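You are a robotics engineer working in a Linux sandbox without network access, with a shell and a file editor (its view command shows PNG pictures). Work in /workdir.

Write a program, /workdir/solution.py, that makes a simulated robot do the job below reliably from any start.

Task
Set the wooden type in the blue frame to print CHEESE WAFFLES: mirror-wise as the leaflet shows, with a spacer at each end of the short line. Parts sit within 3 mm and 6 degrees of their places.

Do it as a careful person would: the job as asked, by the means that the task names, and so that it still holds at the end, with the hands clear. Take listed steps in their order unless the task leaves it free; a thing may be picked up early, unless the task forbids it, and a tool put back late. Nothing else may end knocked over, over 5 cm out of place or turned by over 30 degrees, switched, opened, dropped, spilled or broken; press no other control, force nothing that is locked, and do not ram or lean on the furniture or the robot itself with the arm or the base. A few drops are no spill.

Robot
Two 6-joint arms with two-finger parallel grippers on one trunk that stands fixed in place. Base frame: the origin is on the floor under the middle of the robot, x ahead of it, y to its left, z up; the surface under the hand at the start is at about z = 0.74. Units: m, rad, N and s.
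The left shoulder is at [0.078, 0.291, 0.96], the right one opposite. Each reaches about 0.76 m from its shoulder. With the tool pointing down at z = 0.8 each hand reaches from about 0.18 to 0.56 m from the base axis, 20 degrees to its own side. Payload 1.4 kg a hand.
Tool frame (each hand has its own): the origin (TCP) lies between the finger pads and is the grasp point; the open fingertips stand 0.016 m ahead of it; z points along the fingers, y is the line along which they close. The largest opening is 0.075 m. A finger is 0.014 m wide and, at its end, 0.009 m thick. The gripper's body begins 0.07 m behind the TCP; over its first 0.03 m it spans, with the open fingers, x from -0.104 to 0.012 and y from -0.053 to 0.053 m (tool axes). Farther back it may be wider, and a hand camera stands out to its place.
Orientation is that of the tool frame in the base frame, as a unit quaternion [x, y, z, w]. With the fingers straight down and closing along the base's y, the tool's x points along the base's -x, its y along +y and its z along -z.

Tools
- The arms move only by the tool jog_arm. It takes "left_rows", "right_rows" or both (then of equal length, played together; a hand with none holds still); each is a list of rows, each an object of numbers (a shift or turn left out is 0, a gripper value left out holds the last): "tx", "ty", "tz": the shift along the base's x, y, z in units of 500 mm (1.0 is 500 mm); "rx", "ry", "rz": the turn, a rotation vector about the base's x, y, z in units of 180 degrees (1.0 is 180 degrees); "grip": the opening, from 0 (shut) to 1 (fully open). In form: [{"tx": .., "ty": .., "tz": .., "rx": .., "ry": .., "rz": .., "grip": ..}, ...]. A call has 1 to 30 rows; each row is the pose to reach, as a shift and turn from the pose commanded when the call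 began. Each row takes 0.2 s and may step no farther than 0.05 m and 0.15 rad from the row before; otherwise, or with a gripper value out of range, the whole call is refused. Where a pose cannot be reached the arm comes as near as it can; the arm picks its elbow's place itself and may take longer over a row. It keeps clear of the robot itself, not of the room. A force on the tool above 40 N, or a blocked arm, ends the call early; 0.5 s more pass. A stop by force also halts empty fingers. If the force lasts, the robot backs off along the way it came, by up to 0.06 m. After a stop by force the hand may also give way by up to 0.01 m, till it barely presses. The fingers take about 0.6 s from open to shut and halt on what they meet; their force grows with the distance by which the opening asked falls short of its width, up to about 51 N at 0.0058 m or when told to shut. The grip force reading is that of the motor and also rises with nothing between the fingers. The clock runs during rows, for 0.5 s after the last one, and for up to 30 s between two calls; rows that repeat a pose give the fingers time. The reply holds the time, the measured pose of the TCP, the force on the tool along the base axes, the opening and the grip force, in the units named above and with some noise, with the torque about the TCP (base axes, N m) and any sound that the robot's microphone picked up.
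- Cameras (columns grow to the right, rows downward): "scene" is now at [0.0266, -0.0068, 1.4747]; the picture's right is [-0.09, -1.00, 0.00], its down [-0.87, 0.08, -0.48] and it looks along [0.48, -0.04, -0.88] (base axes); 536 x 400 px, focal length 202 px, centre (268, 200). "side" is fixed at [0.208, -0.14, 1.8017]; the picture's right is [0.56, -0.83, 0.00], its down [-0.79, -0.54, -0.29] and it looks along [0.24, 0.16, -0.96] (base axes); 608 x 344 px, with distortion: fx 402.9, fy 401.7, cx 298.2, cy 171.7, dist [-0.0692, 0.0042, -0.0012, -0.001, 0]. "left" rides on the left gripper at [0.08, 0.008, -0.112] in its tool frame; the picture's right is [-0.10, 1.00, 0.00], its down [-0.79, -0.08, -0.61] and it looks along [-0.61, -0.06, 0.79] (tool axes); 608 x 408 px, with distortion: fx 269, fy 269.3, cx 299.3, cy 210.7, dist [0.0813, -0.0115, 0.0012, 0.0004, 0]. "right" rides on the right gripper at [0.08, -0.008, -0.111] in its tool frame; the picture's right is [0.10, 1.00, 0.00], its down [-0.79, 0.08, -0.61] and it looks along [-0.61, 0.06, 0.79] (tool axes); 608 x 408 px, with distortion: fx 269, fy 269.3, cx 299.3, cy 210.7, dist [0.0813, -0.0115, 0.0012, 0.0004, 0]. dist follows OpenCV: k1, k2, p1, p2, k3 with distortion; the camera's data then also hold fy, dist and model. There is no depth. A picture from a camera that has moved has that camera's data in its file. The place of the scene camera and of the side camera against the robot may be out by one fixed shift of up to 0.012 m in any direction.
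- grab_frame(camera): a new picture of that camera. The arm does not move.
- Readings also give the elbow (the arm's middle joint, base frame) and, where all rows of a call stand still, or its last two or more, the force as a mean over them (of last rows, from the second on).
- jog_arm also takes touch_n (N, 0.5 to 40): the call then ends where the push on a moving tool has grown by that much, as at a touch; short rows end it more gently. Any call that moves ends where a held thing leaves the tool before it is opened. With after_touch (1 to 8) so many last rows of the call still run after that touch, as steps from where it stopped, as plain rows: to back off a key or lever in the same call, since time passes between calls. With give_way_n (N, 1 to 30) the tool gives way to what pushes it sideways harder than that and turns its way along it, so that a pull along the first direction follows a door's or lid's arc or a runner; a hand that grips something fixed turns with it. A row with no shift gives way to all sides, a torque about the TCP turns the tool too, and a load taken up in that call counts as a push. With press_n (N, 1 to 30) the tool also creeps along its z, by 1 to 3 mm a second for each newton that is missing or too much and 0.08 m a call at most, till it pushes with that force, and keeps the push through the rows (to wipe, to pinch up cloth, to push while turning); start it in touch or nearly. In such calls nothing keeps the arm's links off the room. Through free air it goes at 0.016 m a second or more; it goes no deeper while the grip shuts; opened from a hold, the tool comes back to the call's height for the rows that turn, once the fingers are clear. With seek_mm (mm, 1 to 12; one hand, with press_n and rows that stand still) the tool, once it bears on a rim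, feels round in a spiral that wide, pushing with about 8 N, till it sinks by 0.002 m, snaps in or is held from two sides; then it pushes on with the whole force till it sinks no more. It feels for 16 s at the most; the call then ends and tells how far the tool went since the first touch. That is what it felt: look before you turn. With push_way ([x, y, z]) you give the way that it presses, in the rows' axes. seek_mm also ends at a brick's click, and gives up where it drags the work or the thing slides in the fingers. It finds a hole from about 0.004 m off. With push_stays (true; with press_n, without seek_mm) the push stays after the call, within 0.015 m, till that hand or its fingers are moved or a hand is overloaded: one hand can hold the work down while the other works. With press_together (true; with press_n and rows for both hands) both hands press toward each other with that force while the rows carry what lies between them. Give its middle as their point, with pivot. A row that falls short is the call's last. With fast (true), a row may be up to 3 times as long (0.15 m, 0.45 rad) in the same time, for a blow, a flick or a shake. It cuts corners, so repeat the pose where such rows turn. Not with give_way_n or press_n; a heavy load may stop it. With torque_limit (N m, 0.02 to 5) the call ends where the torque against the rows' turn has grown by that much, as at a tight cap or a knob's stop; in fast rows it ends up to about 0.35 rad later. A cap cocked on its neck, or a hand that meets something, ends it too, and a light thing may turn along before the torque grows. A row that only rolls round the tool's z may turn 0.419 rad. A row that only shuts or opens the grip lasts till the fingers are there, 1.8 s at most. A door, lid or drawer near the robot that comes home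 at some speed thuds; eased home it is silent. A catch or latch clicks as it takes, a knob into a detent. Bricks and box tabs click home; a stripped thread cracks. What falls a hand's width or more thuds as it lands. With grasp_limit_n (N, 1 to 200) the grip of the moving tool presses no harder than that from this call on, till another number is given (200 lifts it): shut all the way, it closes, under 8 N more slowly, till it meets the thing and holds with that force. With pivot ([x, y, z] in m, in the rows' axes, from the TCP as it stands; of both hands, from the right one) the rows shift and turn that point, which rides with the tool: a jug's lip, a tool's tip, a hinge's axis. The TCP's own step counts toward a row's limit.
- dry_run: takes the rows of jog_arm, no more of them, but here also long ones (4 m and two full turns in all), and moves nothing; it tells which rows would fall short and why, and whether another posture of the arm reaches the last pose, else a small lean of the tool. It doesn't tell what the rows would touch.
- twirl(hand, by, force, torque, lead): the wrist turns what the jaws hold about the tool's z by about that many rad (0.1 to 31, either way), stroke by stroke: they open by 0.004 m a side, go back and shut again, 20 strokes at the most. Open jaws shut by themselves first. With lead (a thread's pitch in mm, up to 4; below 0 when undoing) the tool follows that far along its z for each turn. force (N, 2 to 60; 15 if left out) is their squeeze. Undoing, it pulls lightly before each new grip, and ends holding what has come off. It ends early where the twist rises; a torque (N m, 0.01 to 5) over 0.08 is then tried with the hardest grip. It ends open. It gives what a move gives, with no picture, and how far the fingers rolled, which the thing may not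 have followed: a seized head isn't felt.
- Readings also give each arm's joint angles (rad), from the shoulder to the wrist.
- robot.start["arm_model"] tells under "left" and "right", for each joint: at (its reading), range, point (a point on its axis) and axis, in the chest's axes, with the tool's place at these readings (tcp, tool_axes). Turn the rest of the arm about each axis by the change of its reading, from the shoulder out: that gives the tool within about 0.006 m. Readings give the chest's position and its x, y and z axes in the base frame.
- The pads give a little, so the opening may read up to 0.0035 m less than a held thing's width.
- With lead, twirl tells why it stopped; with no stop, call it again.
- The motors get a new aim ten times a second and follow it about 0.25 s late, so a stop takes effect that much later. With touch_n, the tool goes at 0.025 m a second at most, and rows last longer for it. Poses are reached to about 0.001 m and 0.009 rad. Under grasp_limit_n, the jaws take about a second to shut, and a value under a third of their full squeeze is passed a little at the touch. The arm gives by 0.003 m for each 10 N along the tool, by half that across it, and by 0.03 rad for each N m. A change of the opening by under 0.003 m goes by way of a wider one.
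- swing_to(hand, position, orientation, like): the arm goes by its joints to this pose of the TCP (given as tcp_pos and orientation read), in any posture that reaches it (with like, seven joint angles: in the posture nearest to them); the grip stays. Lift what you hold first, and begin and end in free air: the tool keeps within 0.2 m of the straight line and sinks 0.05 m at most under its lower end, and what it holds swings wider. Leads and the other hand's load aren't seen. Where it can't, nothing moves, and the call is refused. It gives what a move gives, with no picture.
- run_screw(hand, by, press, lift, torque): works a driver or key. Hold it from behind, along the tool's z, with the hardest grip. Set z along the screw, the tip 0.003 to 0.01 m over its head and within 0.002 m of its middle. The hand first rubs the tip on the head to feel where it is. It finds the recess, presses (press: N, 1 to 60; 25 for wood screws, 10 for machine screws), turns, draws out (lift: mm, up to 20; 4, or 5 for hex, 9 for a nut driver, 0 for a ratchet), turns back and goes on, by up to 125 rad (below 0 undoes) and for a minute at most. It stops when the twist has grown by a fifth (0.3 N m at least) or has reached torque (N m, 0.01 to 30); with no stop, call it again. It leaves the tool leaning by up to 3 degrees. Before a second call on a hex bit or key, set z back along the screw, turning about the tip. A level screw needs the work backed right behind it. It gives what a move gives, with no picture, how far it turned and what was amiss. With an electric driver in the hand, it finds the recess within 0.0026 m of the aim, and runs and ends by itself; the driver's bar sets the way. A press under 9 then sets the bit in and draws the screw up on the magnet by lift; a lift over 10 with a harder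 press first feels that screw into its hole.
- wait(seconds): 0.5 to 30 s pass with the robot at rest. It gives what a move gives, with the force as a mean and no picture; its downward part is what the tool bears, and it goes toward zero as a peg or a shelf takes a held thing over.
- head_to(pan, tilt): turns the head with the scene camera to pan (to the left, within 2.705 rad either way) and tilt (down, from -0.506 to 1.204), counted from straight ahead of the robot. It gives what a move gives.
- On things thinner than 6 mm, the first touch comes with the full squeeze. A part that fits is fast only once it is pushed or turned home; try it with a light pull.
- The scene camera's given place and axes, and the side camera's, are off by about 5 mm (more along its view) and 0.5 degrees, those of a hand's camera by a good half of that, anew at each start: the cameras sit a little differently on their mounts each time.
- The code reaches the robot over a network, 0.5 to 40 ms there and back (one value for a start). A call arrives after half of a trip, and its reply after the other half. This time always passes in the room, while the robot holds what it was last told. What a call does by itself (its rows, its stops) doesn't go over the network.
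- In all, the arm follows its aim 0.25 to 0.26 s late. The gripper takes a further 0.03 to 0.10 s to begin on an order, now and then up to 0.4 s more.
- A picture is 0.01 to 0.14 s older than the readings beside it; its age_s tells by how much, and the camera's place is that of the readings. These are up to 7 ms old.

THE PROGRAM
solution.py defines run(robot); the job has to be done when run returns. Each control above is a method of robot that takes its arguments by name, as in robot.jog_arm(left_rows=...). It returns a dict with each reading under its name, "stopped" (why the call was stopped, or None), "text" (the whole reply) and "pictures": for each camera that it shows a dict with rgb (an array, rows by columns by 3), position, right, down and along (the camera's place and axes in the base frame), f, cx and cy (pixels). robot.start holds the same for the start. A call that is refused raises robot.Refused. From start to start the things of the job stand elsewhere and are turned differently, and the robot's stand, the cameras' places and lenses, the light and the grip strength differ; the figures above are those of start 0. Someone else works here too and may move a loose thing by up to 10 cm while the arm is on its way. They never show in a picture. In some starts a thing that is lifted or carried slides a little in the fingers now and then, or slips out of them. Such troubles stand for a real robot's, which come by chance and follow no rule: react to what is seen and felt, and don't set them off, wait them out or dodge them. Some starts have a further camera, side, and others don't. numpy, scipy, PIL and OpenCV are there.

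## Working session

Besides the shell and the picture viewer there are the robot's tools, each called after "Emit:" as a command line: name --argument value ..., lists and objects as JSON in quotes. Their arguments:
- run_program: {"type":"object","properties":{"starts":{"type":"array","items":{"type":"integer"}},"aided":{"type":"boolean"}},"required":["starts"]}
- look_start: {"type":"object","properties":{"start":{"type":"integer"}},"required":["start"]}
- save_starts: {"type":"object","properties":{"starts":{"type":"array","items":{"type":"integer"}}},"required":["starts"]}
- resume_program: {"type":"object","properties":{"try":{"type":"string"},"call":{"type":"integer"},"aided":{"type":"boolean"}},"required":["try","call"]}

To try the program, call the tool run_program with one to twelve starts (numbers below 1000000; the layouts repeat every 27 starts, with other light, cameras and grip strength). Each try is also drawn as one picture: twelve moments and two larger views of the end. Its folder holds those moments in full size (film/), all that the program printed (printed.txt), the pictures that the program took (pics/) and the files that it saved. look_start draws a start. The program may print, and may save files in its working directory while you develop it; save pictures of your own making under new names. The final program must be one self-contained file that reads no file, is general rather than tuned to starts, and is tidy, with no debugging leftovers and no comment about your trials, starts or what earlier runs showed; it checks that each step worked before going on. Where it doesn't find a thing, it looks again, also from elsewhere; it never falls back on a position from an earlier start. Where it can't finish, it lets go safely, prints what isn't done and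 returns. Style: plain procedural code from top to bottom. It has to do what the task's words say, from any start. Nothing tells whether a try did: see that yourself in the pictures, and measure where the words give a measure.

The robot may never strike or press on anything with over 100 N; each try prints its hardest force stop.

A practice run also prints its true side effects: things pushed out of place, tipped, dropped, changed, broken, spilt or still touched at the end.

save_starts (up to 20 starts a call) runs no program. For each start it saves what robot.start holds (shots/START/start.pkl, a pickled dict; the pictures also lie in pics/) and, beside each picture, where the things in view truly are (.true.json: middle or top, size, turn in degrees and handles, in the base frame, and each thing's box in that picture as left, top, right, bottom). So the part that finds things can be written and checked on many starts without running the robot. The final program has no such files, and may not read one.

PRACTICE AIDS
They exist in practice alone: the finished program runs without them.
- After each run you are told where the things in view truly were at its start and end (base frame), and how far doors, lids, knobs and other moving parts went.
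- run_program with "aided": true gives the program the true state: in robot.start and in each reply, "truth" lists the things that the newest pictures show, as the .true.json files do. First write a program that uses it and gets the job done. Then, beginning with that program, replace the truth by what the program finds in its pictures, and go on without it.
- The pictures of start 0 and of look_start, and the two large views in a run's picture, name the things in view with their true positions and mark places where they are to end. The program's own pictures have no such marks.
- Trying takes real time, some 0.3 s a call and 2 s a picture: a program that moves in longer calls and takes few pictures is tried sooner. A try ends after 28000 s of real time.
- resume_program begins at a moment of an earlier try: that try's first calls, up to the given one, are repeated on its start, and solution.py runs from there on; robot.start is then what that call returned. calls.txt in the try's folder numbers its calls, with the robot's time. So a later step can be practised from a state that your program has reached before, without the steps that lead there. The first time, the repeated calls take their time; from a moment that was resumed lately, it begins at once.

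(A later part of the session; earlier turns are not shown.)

```bash
cd /workdir && cat src/30_room.py src/70_survey.py src/75_plan.py
```

```text
# ---------------------------------------------------------------- keeping clear

# Balls (x, y, z, radius) in the tool frame that enclose the camera, the gripper's body and the wrist.
HAND_BALLS = np.array(
    [(0.085, y, -0.122, 0.028) for y in (-0.012, 0.012)] + [(0.04, 0, -0.13, 0.03)]
    + [(x, y, -0.087, 0.02) for x in (-0.087, -0.046, -0.005) for y in (-0.045, 0, 0.045)]
    + [(-0.044, 0, z, 0.042) for z in (-0.13, -0.18, -0.24)] + [(-0.03, 0, -0.045, 0.025)])


def clearance(job, arm, poses):
    """The least distance of the hand, at each of these poses, from what stands in the room."""
    at = HAND_BALLS[:, :3] @ np.swapaxes(poses[..., :3, :3], -1, -2) + poses[..., None, :3, 3]
    x, y, z = np.moveaxis(at, -1, 0)
    behind, along, _ = np.moveaxis(apply(inv(job["leaflet"]), at), -1, 0)
    leaflet = np.maximum.reduce([0.34 * (z - TABLE) - 0.94 * behind, np.abs(along) - LEAFLET_HALF - 0.02,
                                 z - TABLE - 0.32])
    plate = np.maximum.reduce([x - 0.18, np.abs(y) - 0.42, np.abs(z - 0.9) - 0.03])
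    other_hand = np.maximum.reduce([x - 0.24, y * arm["side"] + 0.22, 1.03 - z])
    roller = np.maximum(job["left"] - y, z - TABLE - 0.08)
    gaps = [z - TRAY - 0.005, y - job["wall"], leaflet, plate, other_hand, roller, job["left"] + 0.14 - y]
    low = z.min() < RIM + 0.06
    for pose, reach in standing(job) if low else ():
        gaps.append(np.maximum(np.hypot(x - pose[0, 3], y - pose[1, 3]) - reach, z - RIM - 0.013))
    return (np.minimum.reduce(gaps) - HAND_BALLS[:, 3]).min(-1)


def standing(job):
    """What stands on the table, as upright cylinders."""
    halves = [(job["frame"] @ shift(x, 0, 0), 0.075) for x in (-0.045, 0.045)]
    return halves + [(part["pose"], 0.02) for part in job["parts"]]


def allowed(job, arm, poses, margin=0.006, room=0.05):
    q = inverse(arm["side"], poses)
    return (joint_room(arm, q) > room) & (clearance(job, arm, poses) > margin)


def sweep(arm, start, to):
    """A joint-space path that is raised wherever the tool would dip under its two ends."""
    side = arm["side"]
    first, last = forward(side, start), forward(side, to)
    rows = int(max(np.linalg.norm(step(last, first)[:3]) / 0.04, np.abs(to - start).max() / 0.16)) + 3
    path = []
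    for share in eased(rows):
        q = start + (to - start) * share
        dip = min(first[2, 3], last[2, 3]) - forward(side, q)[2, 3]
        raised = inverse(side, shift(0, 0, max(dip, 0)) @ forward(side, q))
        path.append(raised if joint_room(arm, raised) > 0.02 else q)
    return path


def route(job, arm, to):
    """The most direct path through free air to these link angles."""
    start, routes = links(arm), []
    middle = (start + to) / 2
    drawn_in = [np.r_[q[0], -0.05, 1.6, 1.35, 0, q[5]] for q in (start, middle, to)]
    for stops in ([], drawn_in[1:2], drawn_in[::2]):
        ends = [start] + stops + [to]
        path = [q for a, b in zip(ends, ends[1:]) for q in sweep(arm, a, b)]
        poses = np.array([forward(arm["side"], q) for q in [start] + path])
        gaps = clearance(job, arm, poses)
        worst = min(gaps.min() - min(gaps[0], gaps[-1], 0.015),
                    poses[:, 2, 3].min() - min(poses[0, 2, 3], poses[-1, 2, 3]))
        routes.append((min(worst + 0.005, 0), -len(routes), path))
    return max(routes)[2]


def go(robot, job, arm, pose, gap=None):
    """Takes a hand through free air to a pose; the other arm is parked first."""
    park(robot, job, arm["other"])
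    return follow(robot, arm, route(job, arm, inverse(arm["side"], pose)), gap)


def park(robot, job, arm):
    for _ in range(3):
        if not arm["parked"]:
            arm["parked"] = follow(robot, arm, route(job, arm, PARKED + bias(arm, PARKED)))
    arm["parked"] = True

# ---------------------------------------------------------------- finding the parts

def on_table(job, points):
    """Whether points lie where loose parts can be: on the table, outside the leaflet."""
    behind, along, _ = np.moveaxis(apply(inv(job["leaflet"]), points), -1, 0)
    x, y = points[..., 0] - job["frame"][0, 3], points[..., 1]
    return (((behind < -0.008) | (np.abs(along) > LEAFLET_HALF + 0.3 * behind))
            & (x > -0.19) & (x < 0.36) & (y > job["wall"] + 0.02) & (y < job["left"] + 0.02))


def covering_views(robot, job, arm, cells, times):
    """A few tool poses from which the camera sees each of the cells so many times, nearly from above."""
    aims = job["dice"].permutation(cells)[:30]
    poses, seen = vantages(robot, job, arm, aims, cells, 0.025)
    eyes = (poses @ arm["mount"])[:, :3, 3]
    need, chosen = np.full(len(cells), float(times)), []
    while len(poses) and len(chosen) < 10:
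        gains = seen @ need**2
        best = gains.argmax()
        if gains[best] <= 0.015 * len(cells) * times:
            break
        chosen.append(poses[best])
        need = np.maximum(need - seen[best], 0)
        seen[np.linalg.norm(eyes - eyes[best], axis=1) < 0.05] = False
    return sorted(chosen, key=lambda pose: inverse(arm["side"], pose)[5])


def merge(parts, new):
    """Enters a sighting in a list of parts, in place of a poorer sighting of the same thing."""
    same = [part for part in parts
            if apart(part["pose"], new["pose"]) < (0.032 if part["kind"] == new["kind"] else 0.019)]
    if all(part["score"] + (part["kind"] != "_") < new["score"] + (new["kind"] != "_") for part in same):
        parts[:] = [part for part in parts if not any(part is other for other in same)] + [new]


def search(robot, job, centre, half, times):
    """Maps the parts within a rectangle anew, with the cameras of both hands."""
    def inside(points):
        return (np.abs(points[..., :2] - centre) < half).all(-1)

    cells = plane(job["frame"][0, 3] + np.arange(-0.16, 0.36, 0.02), np.arange(-0.8, 0.7, 0.02), RIM).reshape(-1, 3)
    cells, found = cells[on_table(job, cells) & inside(cells)], []
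    for arm in sorted(job["arms"], key=lambda arm: arm["parked"]):
        own = cells[cells[:, 1] * arm["side"] >= 0]
        for pose in covering_views(robot, job, arm, own, times) if len(own) else ():
            if go(robot, job, arm, pose, FULL_GAP):
                for part in read_parts(job, look(robot, job, arm), centre, np.add(half, 0.04)):
                    merge(found, part)
    for part in job["parts"]:
        if not inside(part["pose"][:3, 3]):
            merge(found, dict(part, score=0.5))
    job["parts"] = found
    note("map", " ".join(f"{p['kind']}{p['score']:.2f}" for p in found if p["score"] != 0.5))
    keep("map", job=job)


def survey(robot, job, beyond=0.0):
    search(robot, job, job["frame"][:2, 3] + (0.07, 0), np.add((0.22, 0.48), beyond), 2)


def notice(job, pic, centre):
    """Brings the map up to date around a place, and returns the parts that were seen there."""
    seen = read_parts(job, pic, centre, (0.1, 0.1))
    for part in seen:
        merge(job["parts"], dict(part, score=part["score"] + 0.3))
    return seen


# ---------------------------------------------------------------- planning

GRIP_HEIGHT, CARRY, SPARE_GAP, SQUEEZE = 0.013, RIM + 0.035, 0.013, 40
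LEAN, ASIDE = 0.28, 0.012
PAD = np.concatenate([np.linspace(FINGER[i], FINGER[j], 40) * (1, 0, 1) for i, j in ((2, 1), (3, 5))])


def make_places():
    """Each part's place in the frame, in the order of setting, packed against the right end of its slot."""
    places = []
    for text, y in LINES:
        edge = SLOT_HALF[0]
        for index, kind in enumerate(text):
            width = SHAPES[kind]["size"][0]
            places.append(dict(kind=kind, pose=shift(edge - width / 2, y, -SLOT_DEPTH), line=text, index=index,
                               last=index == len(text) - 1, filled=False,
                               name=f"{'spacer' if kind == '_' else kind} (place {index + 1} of {text.strip('_')})"))
            edge -= width
    return places


def make_grip(kind, quarter, pitch, yaw=0.0, roll=0.0, short=0.0, beside=False):
    """A way to hold a part: the tool's pose in the part's axes, the width held, and how awkward it is.
    With a neighbour beside its place, the fingers are drawn away from the part's right face; at the
    end of the arm's reach they stop short of its middle."""
    size, axis, flat = SHAPES[kind]["size"], 1 - quarter % 2, pitch < -0.6
    facing = turn(2, quarter * np.pi / 2 + yaw)
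    tool = facing @ pointing_down(0, pitch, roll)
    closing = np.abs(tool[:3, 1])
    skew, opening = np.arctan2(closing[1 - axis], closing[axis]), closing @ (*size[:2], 0.012) + SPARE_GAP
    lowest, highest = 0.005 + closing[2] * (opening / 2 + 0.003), size[2] - 0.007 - closing[2] * size[axis] / 2
    height = np.median([lowest, highest, GRIP_HEIGHT - 0.004 * flat])
    pad = apply(tool, PAD)
    lift = height - pad[:, 2].min()
    pad = pad[pad[:, 2] + lift < BLOCK[2] + 0.001]
    middle = (pad.min(0) + pad.max(0)) / 2 + short * facing[:3, 0]
    shy = max(pad[:, 0].max() - middle[0] + 0.0018 - size[0] / 2, 0) * beside
    tool = shift(-middle[0] - shy, -middle[1], lift) @ tool
    hover = shift(0, 0, 0.05 if flat else 0.055 + 0.03 * max(-pitch - 0.3, 0)) @ tool @ shift(0, 0, -0.015 * flat)
    cost = (abs(pitch) * (0.7 if pitch < 0 else 1) + 2 * skew + 4 * skew**2 + 3.5 * abs(roll) + 60 * shy
            + 300 * max(lowest - highest, 0) + short * (100 + 600 * skew) + 0.1 * (quarter % 2))
    return dict(tool=tool, hover=hover, width=size[axis], axis=axis, flat=flat, opening=opening, cost=cost,
                leeway=0.004 if kind == "_" else 0.007)


@functools.lru_cache(None)
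def fetching_grips(kind):
    """The grips with which a part can be taken from an awkward place to a better one."""
    yaws = np.arange(-4, 5) * 0.175
    stances = list(itertools.product(range(4), (0.3, 0, -0.2, -0.4, -0.55, -0.68, -0.78, -0.86, -0.93), yaws,
                                     (0, -0.16, 0.16, -0.32, 0.32)))
    stances += itertools.product(range(4), (-0.86, -0.93), yaws, (0,), (0.005, 0.01, 0.015))
    return [make_grip(kind, *stance) for stance in stances]


def squared(held, axis):
    """A part's pose in the tool's axes once the pads have turned it square to them and centred it."""
    across = held[:3, axis] * np.sign(held[1, axis])
    spin = np.cross(across, (0, 1, 0)) / np.sinc(np.arccos(min(across[1], 1)) / np.pi)
    centre = apply(held, (0, 0, GRIP_HEIGHT + 0.004))
    return shift(*centre * (1, 0, 1)) @ twist(np.r_[0, 0, 0, spin]) @ shift(*-centre) @ held


def strain(job, arm, poses):
    """What it costs to bring the tool to poses: infinite out of reach, and rising near the joints' limits,
    with a stretched elbow, near obstacles, and where an attempt has failed."""
    q, cost = inverse(arm["side"], poses), np.full(poses.shape[:-2], np.inf)
    room = joint_room(arm, q)
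    reached = room > 0.03
    if reached.any():
        gap = clearance(job, arm, poses[reached])
        cost[reached] = (3 * np.maximum(0.25 - room[reached], 0)
                         + np.interp(q[reached][:, 2], (0.5, 0.75, 1), (3, 0.5, 0))
                         + np.interp(gap, (-0.012, 0, 0.012), (4, 0.7, 0), left=np.inf))
    for side, pose in job["failed"]:
        near = np.linalg.norm(poses[..., :3, 3] - pose[:3, 3], axis=-1) < 0.025
        alike = (poses[..., :3, :3] * pose[:3, :3]).sum((-1, -2)) > 1 + 2 * np.cos(0.25)
        cost += near * (0.15 + (0.2 + 0.5 * alike) * (side == arm["side"]))
    return cost


def crowding(job, poses, opening, own):
    """What it costs to lower the open fingers near other parts, the frame, the leaflet or a tray's outer wall."""
    outline = [(x, side * (opening / 2 + y), z) for side in (-1, 1) for y in (0, 0.009)
               for x, z in ((0.007, TIP), (0, TIP), (-0.007, TIP), (-0.016, 0.003))]
    points = np.array(outline) @ np.swapaxes(poses[..., :3, :3], -1, -2) + poses[..., None, :3, 3]
    boxes = [(job["frame"], FRAME_HALF), (job["leaflet"] @ shift(0.08, 0, 0), (0.07, LEAFLET_HALF))]
    boxes += [(part["pose"], np.array(SHAPES[part["kind"]]["size"][:2]) / 2)
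              for part in job["parts"] if part is not own]
    gap = np.min([outside(*box, points) for box in boxes], (0, -1))
    low = points[..., 2].min(-1) < TABLE + GRIP_HEIGHT + 0.002
    for tray in job["trays"]:
        gap = np.where(low, np.minimum(gap, (outside(*tray, points).min(-1) - 0.005).clip(-0.002)), gap)
    return 250 * np.maximum(0.004 - gap, 0)


def grip_cost(job, arm, grip, poses, own):
    """What it costs to pick up or put down a part that stands at these poses."""
    tools = poses @ grip["tool"]
    cost = np.maximum(strain(job, arm, tools), strain(job, arm, poses @ grip["hover"]))
    if np.isfinite(cost).any():
        cost[np.isfinite(cost)] += crowding(job, tools[np.isfinite(cost)], grip["opening"], own)
    return cost


def leaning(frame, place, wall, x, y, z, lean):
    """A part's pose over its place, leaning toward one wall of the slot. Its lowest edge lies x from
    its place along the slot, y beyond that wall and z above the rim."""
    return (frame @ place["pose"] @ shift(x, wall * (SLOT_HALF[1] + y), SLOT_DEPTH + z)
            @ turn(0, -wall * lean) @ shift(0, -wall * BLOCK[1] / 2, 0))


def entry_cost(job, arm, place, tool):
    """What it costs to set a part that is held in this way, and the wall toward which it had better lean."""
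    costs = [(strain(job, arm, np.array([leaning(job["frame"], place, wall, 0, 0, z, lean) @ tool for z, lean in
                                         ((0.035, LEAN), (-0.004, LEAN), (-0.007, 0), (0.01, 0))])).max(), wall)
             for wall in (1, -1)]
    return min(costs)


def setting_grips(job, place):
    """The arms and grips with which a part can be set in a place, each with its cost."""
    ways = []
    for arm, quarter, pitch in itertools.product(job["arms"], (0, 2), (-0.42, -0.28, -0.14, 0, 0.15, 0.3)):
        grip = make_grip(place["kind"], quarter, pitch, beside=place["index"] > 0)
        ways.append((grip["cost"] + 1.5 * entry_cost(job, arm, place, grip["tool"])[0], arm, grip))
    return [way for way in ways if np.isfinite(way[0])]


def ways_round(kind):
    return (0, np.pi) if kind in EITHER_WAY else (0,)


def free_spots(job, own):
    """Level places on the table or in a tray, well away from rims and from everything that stands there."""
    spots = job["frame"][:3, 3] + plane(np.arange(-0.07, 0.15, 0.015), np.arange(-0.36, 0.36, 0.015), 0).reshape(-1, 3)
    margins = [outside(job["frame"], FRAME_HALF, spots) - 0.005, -apply(inv(job["leaflet"]), spots)[:, 0] - 0.02]
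    margins += [np.abs(outside(*tray, spots)) - 0.008 for tray in job["trays"]]
    margins += [np.linalg.norm(spots[:, :2] - part["pose"][:2, 3], axis=1) - 0.024
                for part in job["parts"] if part is not own]
    margin = np.min(margins, 0)
    spots = [(*spot[:2], floor_under(job, spot)) for spot in spots[margin > 0.022]]
    return spots, 40 * np.maximum(0.036 - margin[margin > 0.022], 0)


def stopovers(job, place, own):
    """Poses on free spots, each with the cost of taking a part from there to its place."""
    spots, tightness = free_spots(job, own)
    yaws = np.radians(np.arange(0, 360, 15))
    poses = np.array([level(*spot, yaw) for spot in spots for yaw in yaws]).reshape(-1, 4, 4)
    onward = np.full(len(poses), np.inf)
    for (cost, arm, grip), yaw in itertools.product(sorted(setting_grips(job, place), key=lambda way: way[0])[:5],
                                                    ways_round(place["kind"])):
        onward = np.minimum(onward, cost + grip_cost(job, arm, grip, poses @ turn(2, yaw), own))
    return poses, onward + np.repeat(tightness, len(yaws))


def carrying(held, gap):
    """The grip in which a part is being held."""
    return dict(tool=inv(held), hover=shift(0, 0, 0.05) @ inv(held), opening=gap + SPARE_GAP)


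def best_stopover(job, arm, grip, own, origin, poses, onward):
    """The best pose in which to put down a part that is held in this way, and its cost. Where none can be
    reached, it is the pose from which the part came."""
    poses, onward = np.r_[[origin], poses], np.r_[30, np.minimum(onward, 20)]
    cost = grip_cost(job, arm, grip, poses, own) + onward + np.linalg.norm((poses - origin)[:, :3, 3], axis=1)
    return cost.min(), poses[cost.argmin()]


def fetching_plans(job, place, part):
    """Ways to take a part to a stopover, from which a new grip gets it to its place."""
    grips, plans = fetching_grips(place["kind"]), []
    poses, onward = stopovers(job, place, part)
    tools = part["pose"] @ np.array([grip["tool"] for grip in grips])
    for arm in job["arms"]:
        least = strain(job, arm, tools) + [grip["cost"] for grip in grips]
        costs = {i: grips[i]["cost"] + grip_cost(job, arm, grips[i], part["pose"][None], part)[0]
                 for i in np.argsort(least)[:60] if np.isfinite(least[i])}
        for i in sorted(costs, key=costs.get)[:4]:
            carried = carrying(squared(inv(grips[i]["tool"]), grips[i]["axis"]), grips[i]["width"])
            rest = best_stopover(job, arm, carried, part, part["pose"], poses, onward)[0]
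            plans.append(dict(cost=0.8 + costs[i] + rest,
                              arm=arm, grip=grips[i], part=part, pose=part["pose"], direct=False))
    return plans


def choose(job, place):
    """The cheapest way to get a fitting part to a place: at once, or by a stopover and a new grip."""
    def total(plan):
        return plan["cost"] + plan["part"]["doubt"]

    parts, plans = [part for part in job["parts"] if part["kind"] == place["kind"]], []
    for (cost, arm, grip), part, yaw in itertools.product(setting_grips(job, place), parts, ways_round(place["kind"])):
        pose = part["pose"] @ turn(2, yaw)
        plans.append(dict(cost=cost + grip_cost(job, arm, grip, pose[None], part)[0],
                          arm=arm, grip=grip, part=part, pose=pose, direct=True))
    for part in sorted(parts, key=lambda part: part["doubt"]):
        if min(map(total, plans), default=np.inf) > 1 + part["doubt"]:
            plans += fetching_plans(job, place, part)
    return min([plan for plan in plans if np.isfinite(plan["cost"])], key=total, default=None)
```

```bash
cd /workdir && cat src/80_handle.py src/90_run.py
```

```text
# ---------------------------------------------------------------- picking up and putting down

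def through(arm, poses, pace):
    """Link angles along straight lines from the first of these poses through the others."""
    return [q for a, b in zip(poses, poses[1:]) for q in straight(arm, a, b, pace)]


def settle(robot, arm, pose, tolerance, tries):
    """Moves on till the joints' readings put the tool at a pose."""
    for _ in range(tries):
        miss = step(pose, tool_pose(arm))
        note("   settle", (miss * 1e3).round(1))
        if np.abs(miss[:3]).max() < tolerance:
            break
        if not go_straight(robot, arm, pose):
            return False
    return True


def rise(robot, arm, height):
    return go_straight(robot, arm, shift(0, 0, height) @ tool_pose(arm))


def holding(arm):
    return arm["gap"] > 0.006 and arm["squeeze"] > 12


def forget(job, part):
    job["parts"] = [other for other in job["parts"] if other is not part]


def find_again(robot, job, pose):
    search(robot, job, pose[:2, 3], (0.12, 0.12), 2)


def widest_opening(job, grip, pose, own):
    """As much more opening than a grip needs as the things around the part leave room for."""
    for more in (0.010, 0.005):
        opening = min(grip["opening"] + more, FULL_GAP)
        if crowding(job, (pose @ grip["tool"])[None], opening, own)[0] == 0:
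            return opening
    return grip["opening"]


def lookout(job, arm, grip, pose):
    """Where to look at a part from: just over it. A hand that lies flat is rolled so that its camera comes up."""
    hover = pose @ grip["hover"]
    if not grip["flat"]:
        return hover
    poses = np.array([hover @ shift(-OFFSET, 0, 0) @ turn(2, roll) @ shift(OFFSET, 0, 0)
                      for roll in (0, -0.8, 0.8, -1.25, 1.25)])
    costs = strain(job, arm, poses) + crowding(dict(job, parts=[]), poses, FULL_GAP, None) + (3, 1, 1, 0, 0)
    return poses[costs.argmin()]


def stays_put(robot, job, arm, pose):
    """Looks at a spacer again from one side: a gleam that only looks like one does not keep its place."""
    right = (tool_pose(arm) @ arm["mount"])[:3, 0] * (0.03, 0.03, 0)
    asides = np.array([shift(*way * right + (0, 0, 0.005)) @ tool_pose(arm) for way in (1, -1)])
    costs = strain(job, arm, asides)
    if costs.min() == np.inf or not go_straight(robot, arm, asides[costs.argmin()]):
        return costs.min() == np.inf
    again = pinpoint(look(robot, job, arm), "_", pose)
    return again is not None and apart(again, pose) < 0.005


def close_look(robot, job, plan):
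    """Hovers over the planned part and measures its pose; None if it stands otherwise than planned."""
    arm, grip, part, pose = plan["arm"], plan["grip"], plan["part"], plan["pose"]
    if not go(robot, job, arm, lookout(job, arm, grip, pose), widest_opening(job, grip, pose, part)):
        return None
    pic = look(robot, job, arm)
    forget(job, part)
    others = notice(job, pic, pose[:2, 3])
    seen = pinpoint(pic, part["kind"], pose)
    keep("fit", pic=pic, kind=part["kind"], guess=pose, fit=None if seen is None else dict(pose=seen), arm=arm, job=job, stage="hover")
    if seen is None or part["kind"] == "_" and not stays_put(robot, job, arm, levelled(seen, pose[2, 3])):
        note("not seen", part["kind"], pose[:3, 3])
        if not any(other["kind"] == part["kind"] and apart(other["pose"], pose) < 0.11 and other["doubt"] < 1
                   for other in others):
            find_again(robot, job, pose)
        return None
    job["parts"] = [other for other in job["parts"] if apart(other["pose"], seen) > 0.016]
    part.update(pose=levelled(seen, pose[2, 3]), score=1.3)
    job["parts"].append(part)
    if apart(seen, pose) > 0.015 or seen[:3, 0] @ pose[:3, 0] < np.cos(0.25):
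        return None
    return seen if np.isfinite(grip_cost(job, arm, grip, part["pose"][None], part)[0]) else None


def reach_round(robot, arm, tool, opening, leeway):
    """Lines the open fingers up just over a part and lowers them; False if they stop too high."""
    over = shift(0, 0, 0.017) @ tool
    return (go_straight(robot, arm, over, opening, pace=0.012) and settle(robot, arm, over, 0.003, 2)
            and go_straight(robot, arm, tool, pace=0.008) and step(tool, tool_pose(arm))[2] > -0.007
            and settle(robot, arm, tool, 0.002, 5) and step(tool, tool_pose(arm))[2] > -leeway)


def close_on(robot, arm, grip, pose, opening):
    """Shuts the fingers on a part. Where something beside it stops them, they come down less wide, and
    then a little to either side."""
    tool, narrow = pose @ grip["tool"], grip["opening"] - 0.006
    for aside, gap in ((0, opening), (0, narrow), (0.0025, narrow), (-0.0025, narrow)):
        if reach_round(robot, arm, tool @ shift(0, aside, 0), gap, grip["leeway"]):
            break
        note("  blocked", (step(tool, tool_pose(arm)) * 1e3).round(1))
        if step(tool, tool_pose(arm))[2] < -0.03 or not rise(robot, arm, 0.01):
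            return False
    else:
        return False
    if relax(robot, arm) and jog(robot, arm, STILL, 0, grasp_limit_n=SQUEEZE) and jog(robot, arm, STILL * 2):
        return True
    jog(robot, arm, STILL, max(grip["opening"], arm["gap"] + 0.006))
    regain(robot, arm)
    return False


def pick(robot, job, plan):
    """Takes up the planned part and returns its pose in the tool's axes, or None."""
    arm, grip, part = plan["arm"], plan["grip"], plan["part"]
    pose = close_look(robot, job, plan)
    if pose is None or grip["flat"] and not go_straight(robot, arm, pose @ grip["hover"]):
        return None
    shut = close_on(robot, arm, grip, pose, widest_opening(job, grip, pose, part))
    note("  gripped", arm["gap"] * 1e3, (step(pose @ grip["tool"], tool_pose(arm)) * 1e3).round(1))
    square = -0.0026 < arm["gap"] - grip["width"] < 0
    aslant = 0 <= arm["gap"] - grip["width"] < grip["opening"] - grip["width"] - SPARE_GAP + 0.002
    if not (shut and holding(arm) and (square or aslant and not plan["direct"])):
        note("BADGRIP")
        if shut and not holding(arm):
            # The fingers may have passed over its top, so it is looked for lower down next time.
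            part.update(pose=shift(0, 0, -0.005) @ part["pose"], doubt=part["doubt"] + 0.3)
        if shut:
            set_gap(robot, arm, max(arm["gap"] + SPARE_GAP, grip["opening"]))
        if go_straight(robot, arm, pose @ grip["hover"]):
            regain(robot, arm)
        return None
    held = inv(tool_pose(arm)) @ pose
    forget(job, part)
    go_straight(robot, arm, shift(0, 0, CARRY - pose[2, 3]) @ tool_pose(arm) @ shift(0, 0, -0.015 * grip["flat"]))
    return squared(held, grip["axis"]) if square else held


def put_down(robot, job, arm, place, held, origin):
    """Stands the held part on a free spot, turned so that it can be taken to its place from there."""
    grip = carrying(held, arm["gap"])
    for _ in range(4):
        pose = best_stopover(job, arm, grip, None, origin, *stopovers(job, place, None))[1]
        tool = pose @ grip["tool"]
        if go(robot, job, arm, shift(0, 0, CARRY - pose[2, 3]) @ tool) and holding(arm):
            notice(job, hide(look(robot, job, arm), place["kind"], tool_pose(arm) @ held), pose[:2, 3])
            if all(apart(part["pose"], pose) > 0.04 or part["doubt"] > 1 for part in job["parts"]):
                break
        else:
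            job["failed"].append((arm["side"], tool))
        if not holding(arm):
            return False
    go_straight(robot, arm, shift(0, 0, -0.002) @ tool, touching=True, pace=0.01)
    note("  put", (step(tool, tool_pose(arm)) * 1e3).round(1), pose[:3, 3])
    job["parts"].append(dict(kind=place["kind"], pose=levelled(tool_pose(arm) @ held, pose[2, 3]), score=1, doubt=0))
    relax(robot, arm)
    set_gap(robot, arm, grip["opening"])
    rise(robot, arm, 0.05)
    return True


# ---------------------------------------------------------------- setting

def locate_frame(job, pic, guess, spread=0.004):
    """The frame's pose in a picture, with the type that is already set masked out."""
    for place in job["places"]:
        if place["filled"]:
            pic = hide(pic, place["kind"], guess @ place["pose"])
    fit = fit_frame(pic, guess, np.multiply(spread, (1, 1, 0.5, 2.5, 2.5, 5)), (16, 10, 6, 4, 3), 45)
    return fit and pic["pose"] @ fit["pose"]


def view_frame(robot, job, arm):
    """Looks at the whole frame from above; returns the picture and the frame's pose in it, or None."""
    aims = job["frame"][:3, 3] + plane((-0.08, -0.04, 0), arm["side"] * np.array((0, 0.04, 0.08)), 0).reshape(-1, 3)
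    poses, seen = vantages(robot, job, arm, aims, apply(job["frame"], OUTER_EDGES[::8, :3]), 0.035)
    eyes = apply(inv(job["frame"]), (poses @ arm["mount"])[:, :3, 3])
    merit = seen.mean(1) - np.linalg.norm((eyes - (0, 0, 0.2)) * (0.7, 1.5, 1), axis=1)
    for pose in poses[np.argsort(-merit - 0.05 * job["dice"].random(len(poses)))[:3]]:
        if go(robot, job, arm, pose, None if holding(arm) else FULL_GAP):
            pic = look(robot, job, arm)
            frame = locate_frame(job, pic, job["frame"])
            if frame is None:
                frame = locate_frame(job, pic, match_frame(pic, job["frame"], 0.12, 0.8)[1], 0.008)
            if frame is not None:
                job["frame"] = levelled(frame, RIM)
                return pic, frame
    return None


def letter_match(pic, pose, kind):
    """How well a block's letter shows near the place that its pose gives, and how far off it is."""
    span = np.arange(-27, 28) / 1000
    view = sample(pic["rgb"][..., 0].copy(), project(pic, apply(pose, plane(span, span, SHAPES[kind]["height"]))))
    pairs = (view, INK_FILTERS[list(GLYPHS).index(kind), 0]), (view, FACE[0]), (view**2, FACE[0])
    ink, mean, square = (cv2.matchTemplate(image, np.float32(weights.reshape(37, 37)), cv2.TM_CCORR)
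                         for image, weights in pairs)
    scores = ink / np.sqrt(np.maximum(square - mean**2, 0) + 60)
    scores = cv2.resize(scores, None, fx=5, fy=5, interpolation=cv2.INTER_LANCZOS4)
    row, column = np.unravel_index(scores.argmax(), scores.shape)
    return scores.max(), (column - 47) * 0.0002, (row - 47) * 0.0002


def standing_off(pic, frame, place):
    """How far across its slot the top of a place's part stands from the middle; None if a picture does
    not show the right part at that place."""
    kind, pose = place["kind"], frame @ place["pose"]
    if kind == "_":
        fit = fit_part(pic, kind, pose, (0.002, 0.003, 0.0007, 0.1, 0.005, 0.02), (2, 1.2, 0.6, 0, 0, 0))
        x, y, _ = apply(inv(pose) @ fit["pose"], (0, 0, SPACER[2])) if fit else (1, 1, 1)
        score = metal_share(pic, apply(pose, SPACER_FACE + (x, 0, 0))[None])[0] - 0.1
    else:
        score, x, y = letter_match(pic, pose, kind)
    note("  in place", kind, round(score, 2), round(x * 1e3, 1), round(y * 1e3, 1))
    return y if score > 0.75 and -0.0085 < x < 0.0035 and abs(y) < 0.003 else None


def enter(robot, arm, place, frame, held, wall, inset):
    """Dips one edge of the held part into the slot, slides it to the wall, rights the part, lowers it and
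    packs it up to its neighbour, pressing lightly on what guides it. If it does not go in, it is lifted clear."""
    aims = [tool_pose(arm)]

    def aim(x, y, z, lean, along=0.0, to_wall=0.0, down=0.0):
        force = frame[:3, :3] @ (along, wall * to_wall, -down)
        return pushing(arm, leaning(frame, place, wall, x, y, z, lean) @ inv(held), force)

    def press(*further):
        """Moves on through further aims, and returns where the part's lowest edge has got to."""
        aims[:] = aims[-1:] + list(further)
        if not (follow(robot, arm, through(arm, aims, 0.004), touching=True) and holding(arm)):
            return np.full(3, np.nan)
        x, y, z = apply(inv(frame @ place["pose"]) @ tool_pose(arm) @ held, (0, wall * BLOCK[1] / 2, 0))
        note("   edge", round(x * 1e3, 1), round((wall * y - SLOT_HALF[1]) * 1e3, 1), round((z - SLOT_DEPTH) * 1e3, 1))
        return np.array((x, wall * y - SLOT_HALF[1], z - SLOT_DEPTH))

    x, guide = (0.001, 0.7) if place["last"] else (-0.005, 0)
    edge = press(aim(-ASIDE, -inset, 0.004, LEAN), aim(x, -inset, 0.004, LEAN), aim(x, -inset, 0.004, LEAN, 2 * guide))
    if edge[2] < 0.02:
        edge = press(aim(x, -inset, -0.009, LEAN, guide), aim(x, -inset, -0.009, LEAN, guide, 0, 1.5))
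    dipped = edge[2]
    if dipped < 0.002:
        edge = press(aim(x, 0, dipped - 0.001, LEAN, guide, 1.8, 1.3))
        if edge[1] < 0.004:
            edge = press(aim(x, 0.001, dipped - 0.002, 0, guide, 1.6, 1.3))
        if edge[1] < 0.005:
            edge = press(aim(x, 0, -0.012, 0, guide, 0.3, 2.5))
        _, y, floor = edge
        if y < 0.005 and floor < min(dipped + 0.0015, -0.003):
            edge = press(aim(x, y, floor, 0, guide, 0, 0.8), aim(0.001, y, floor, 0, 2, 0, 0.8))
            if edge[2] < 0.01:
                edge = press(aim(edge[0], y, floor, 0, 0.5, 0, 2))
            if edge[2] < floor + 0.002:
                return True
    if edge[2] < 0.03:
        aims[:], x, y = [tool_pose(arm)], edge[0] - 0.002, min(edge[1], 0)
        press(aim(x, y, edge[2] + 0.004, 0), aim(x, y, 0.02, 0))
    return False


def insert(robot, job, arm, place, held):
    """Takes the held part to its place, sets it in, lets go of it and draws back; False if it is not in."""
    for inset in (0.004, 0.0055, 0.003):
        cost, wall = entry_cost(job, arm, place, inv(held))
        over, near, down = (leaning(job["frame"], place, wall, x, -inset, z, LEAN) @ inv(held)
                            for x, z in ((-ASIDE, CARRY - RIM), (-ASIDE, 0.02), (0, -0.004)))
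        job["failed"].append((arm["side"], down))
        if not (np.isfinite(cost) and holding(arm) and go(robot, job, arm, over) and go_straight(robot, arm, near)):
            continue
        pic, part = look(robot, job, arm), tool_pose(arm) @ held
        fit = fit_part(pic, place["kind"], part, (0.002, 0.0005, 0.002, 0.02, 0.06, 0.04))  # dev
        note("  held", fit and round(fit["explained"], 2), fit and (untwist(inv(part) @ fit["pose"]) * 1e3).round(1))
        frame = locate_frame(job, hide(pic, place["kind"], part), job["frame"])
        note("  frame", None if frame is None else (untwist(inv(job["frame"]) @ frame) * 1e3).round(1))
        keep("fit", pic=pic, kind=place["kind"], guess=part, fit=fit, arm=arm, job=job, frame=job["frame"] if frame is None else frame, stage="held", place=place)
        if frame is None:
            before = job["frame"]
            if not (rise(robot, arm, 0.03) and view_frame(robot, job, arm) and apart(before, job["frame"]) < 0.005
                    and go(robot, job, arm, over) and go_straight(robot, arm, near)):
                continue
            frame = before
        job["frame"] = levelled(frame, RIM)
        entered = enter(robot, arm, place, frame, held, wall, inset)
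        keep("in", entered=entered, wall=wall, kind=place["kind"], place=place)
        if entered and relax(robot, arm):
            set_gap(robot, arm, BLOCK[1] + SPARE_GAP)
            tool = tool_pose(arm)
            follow(robot, arm, through(arm, [tool, shift(0, 0, 0.02) @ tool, over], 0.012))
            return True
        note("  NOT IN")
    return False


def seated(robot, job, arm, place):
    """Whether the part just set shows in its place from close by."""
    pic = look(robot, job, arm)
    frame = locate_frame(job, hide(pic, place["kind"], job["frame"] @ place["pose"]), job["frame"])
    keep("fit", pic=pic, kind=place["kind"], guess=job["frame"] @ place["pose"], fit=None, arm=arm, job=job, frame=job["frame"] if frame is None else frame, stage="seated", place=place)
    return frame is not None and standing_off(pic, frame, place) is not None


def tamp(robot, job, arm, place, off):
    """Presses with the shut fingers on the raised side of a part that is wedged at a slant in its slot."""
    to_end = 0.003 * np.sign(place["pose"][0, 3]) * (place["kind"] == "_")
    top = job["frame"] @ place["pose"] @ shift(to_end, -0.004 * np.sign(off), SHAPES[place["kind"]]["height"])
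    stances = list(itertools.product(np.arange(8) * np.pi / 4, (0, -0.15, -0.3, -0.45, 0.15, 0.3)))
    tools = np.array([top @ pointing_down(*stance) @ shift(0, 0, -TIP) for stance in stances])
    costs = np.maximum(strain(job, arm, tools), strain(job, arm, shift(0, 0, 0.035) @ tools)) + np.abs(stances)[:, 1]
    tool = tools[costs.argmin()]
    high, over = shift(0, 0, 0.035) @ tool, shift(0, 0, 0.01) @ tool
    if (costs.min() < np.inf and go(robot, job, arm, high, 0) and go_straight(robot, arm, over)
            and settle(robot, arm, over, 0.002, 3)):
        aims = [over, shift(0, 0, -0.003) @ tool, pushing(arm, tool, (0, 0, -4.5))]
        follow(robot, arm, through(arm, aims, 0.004), touching=True)
        note("  tamped", place["kind"], (step(tool, tool_pose(arm)) * 1e3).round(1))
        relax(robot, arm)
        go_straight(robot, arm, high)


def proof(robot, job):
    """Looks the set type over, presses down what stands at a slant, and returns the places that are not right."""
    arm = next(arm for arm in job["arms"] if arm["side"] * job["frame"][1, 3] >= 0)
    places = [place for place in job["places"] if place["filled"]]
    faulty, seen = np.ones(len(places), bool), False
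    for last in (False, False, False, True):
        view = view_frame(robot, job, arm) if faulty.any() else None
        if view is None:
            continue
        offs = np.array([standing_off(*view, place) for place in places], float)
        offs -= np.median(offs[np.isfinite(offs)]) if np.isfinite(offs).sum() > 4 else 0
        note("PROOF", (offs * 1e3).round(1))
        faulty, seen = faulty & ~(np.abs(offs) < (0.0015 if last else 0.001)), True
        for index in np.flatnonzero(faulty & np.isfinite(offs) & (not last)):
            tamp(robot, job, arm, places[index], offs[index])
    return [places[index] for index in np.flatnonzero(faulty & seen)]


def take_out(robot, job, place):
    """Grips whatever stands askew at a place, and stands it on the table again."""
    place["filled"] = False
    _, arm, grip = min(setting_grips(job, place), key=lambda way: way[0])
    pose, opening = job["frame"] @ place["pose"] @ shift(-0.003, 0, 0.001), grip["opening"] + 0.011
    note("TAKE OUT", place["name"])
    shut = go(robot, job, arm, pose @ grip["hover"], opening) and close_on(robot, arm, grip, pose, opening)
    held = inv(tool_pose(arm)) @ pose
    rise(robot, arm, 0.045)
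    if not (shut and holding(arm) and put_down(robot, job, arm, place, held, pose)):
        find_again(robot, job, tool_pose(arm))


def clear(robot, job, faulty):
    """Empties each line from its end back to the last part that sits right."""
    for place in job["places"][::-1]:
        if place["filled"] and any(other["line"] == place["line"] and other["index"] <= place["index"]
                                   for other in faulty):
            take_out(robot, job, place)
            faulty = proof(robot, job)


def fill(robot, job, place):
    """Fetches a fitting part and sets it in a place, trying other ways where one fails. True if it shows there."""
    for _ in range(7):
        plan = choose(job, place)
        if plan is None:
            survey(robot, job, 0.1)
            plan = choose(job, place)
        if plan is None:
            break
        arm = plan["arm"]
        note("PLAN", place["kind"], arm["name"], plan["direct"], plan["cost"], np.degrees(np.arcsin(plan["grip"]["tool"][2, :2])).round(), plan["grip"]["cost"], plan["pose"][:2, 3])
        held = pick(robot, job, plan)
        if held is None:
            job["failed"].append((arm["side"], plan["pose"] @ plan["grip"]["tool"]))
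        elif plan["direct"] and insert(robot, job, arm, place, held):
            place["filled"] = True
            return seated(robot, job, arm, place)
        elif not (holding(arm) and put_down(robot, job, arm, place, held, plan["part"]["pose"])):
            note("DROPPED")
            find_again(robot, job, tool_pose(arm))
    return False


def set_lines(robot, job):
    """Fills the places in their order. After any trouble, and at the end, the type is looked over and what
    does not sit right is set anew. Returns the places that are not right."""
    faulty = []
    for _ in range(8):
        clear(robot, job, faulty)
        for place in job["places"]:
            if not place["filled"]:
                if not fill(robot, job, place):
                    note("TROUBLE")
                    break
                job["failed"] = []
        faulty = proof(robot, job)
        unset = [place for place in job["places"] if not place["filled"]]
        if not faulty + unset:
            break
    return faulty + unset


# ---------------------------------------------------------------- the job

def run(robot):
    arms = [make_arm(robot, "left", 1), make_arm(robot, "right", -1)]
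    job = dict(arms=arms, parts=[], places=make_places(), failed=[], dice=np.random.default_rng(0))
    for arm, other in zip(arms, arms[::-1]):
        swing(robot, arm, PARKED)
        arm.update(parked=True, other=other)
    if not any(see_room(robot, job, pan) for pan in (0, 0.3, -0.3)):
        print("Nothing is set: the frame and the leaflet were not found.")
        return
    if not any(calibrate(robot, job) for _ in range(2)):
        print("Nothing is set: the hands' cameras could not make out the frame.")
        return
    survey(robot, job)
    faulty = set_lines(robot, job)
    for arm in arms:
        park(robot, job, arm)
    if faulty:
        print("Not set, or not seen to sit right:", ", ".join(place["name"] for place in faulty))
    else:
        print("Both lines are set.")
```

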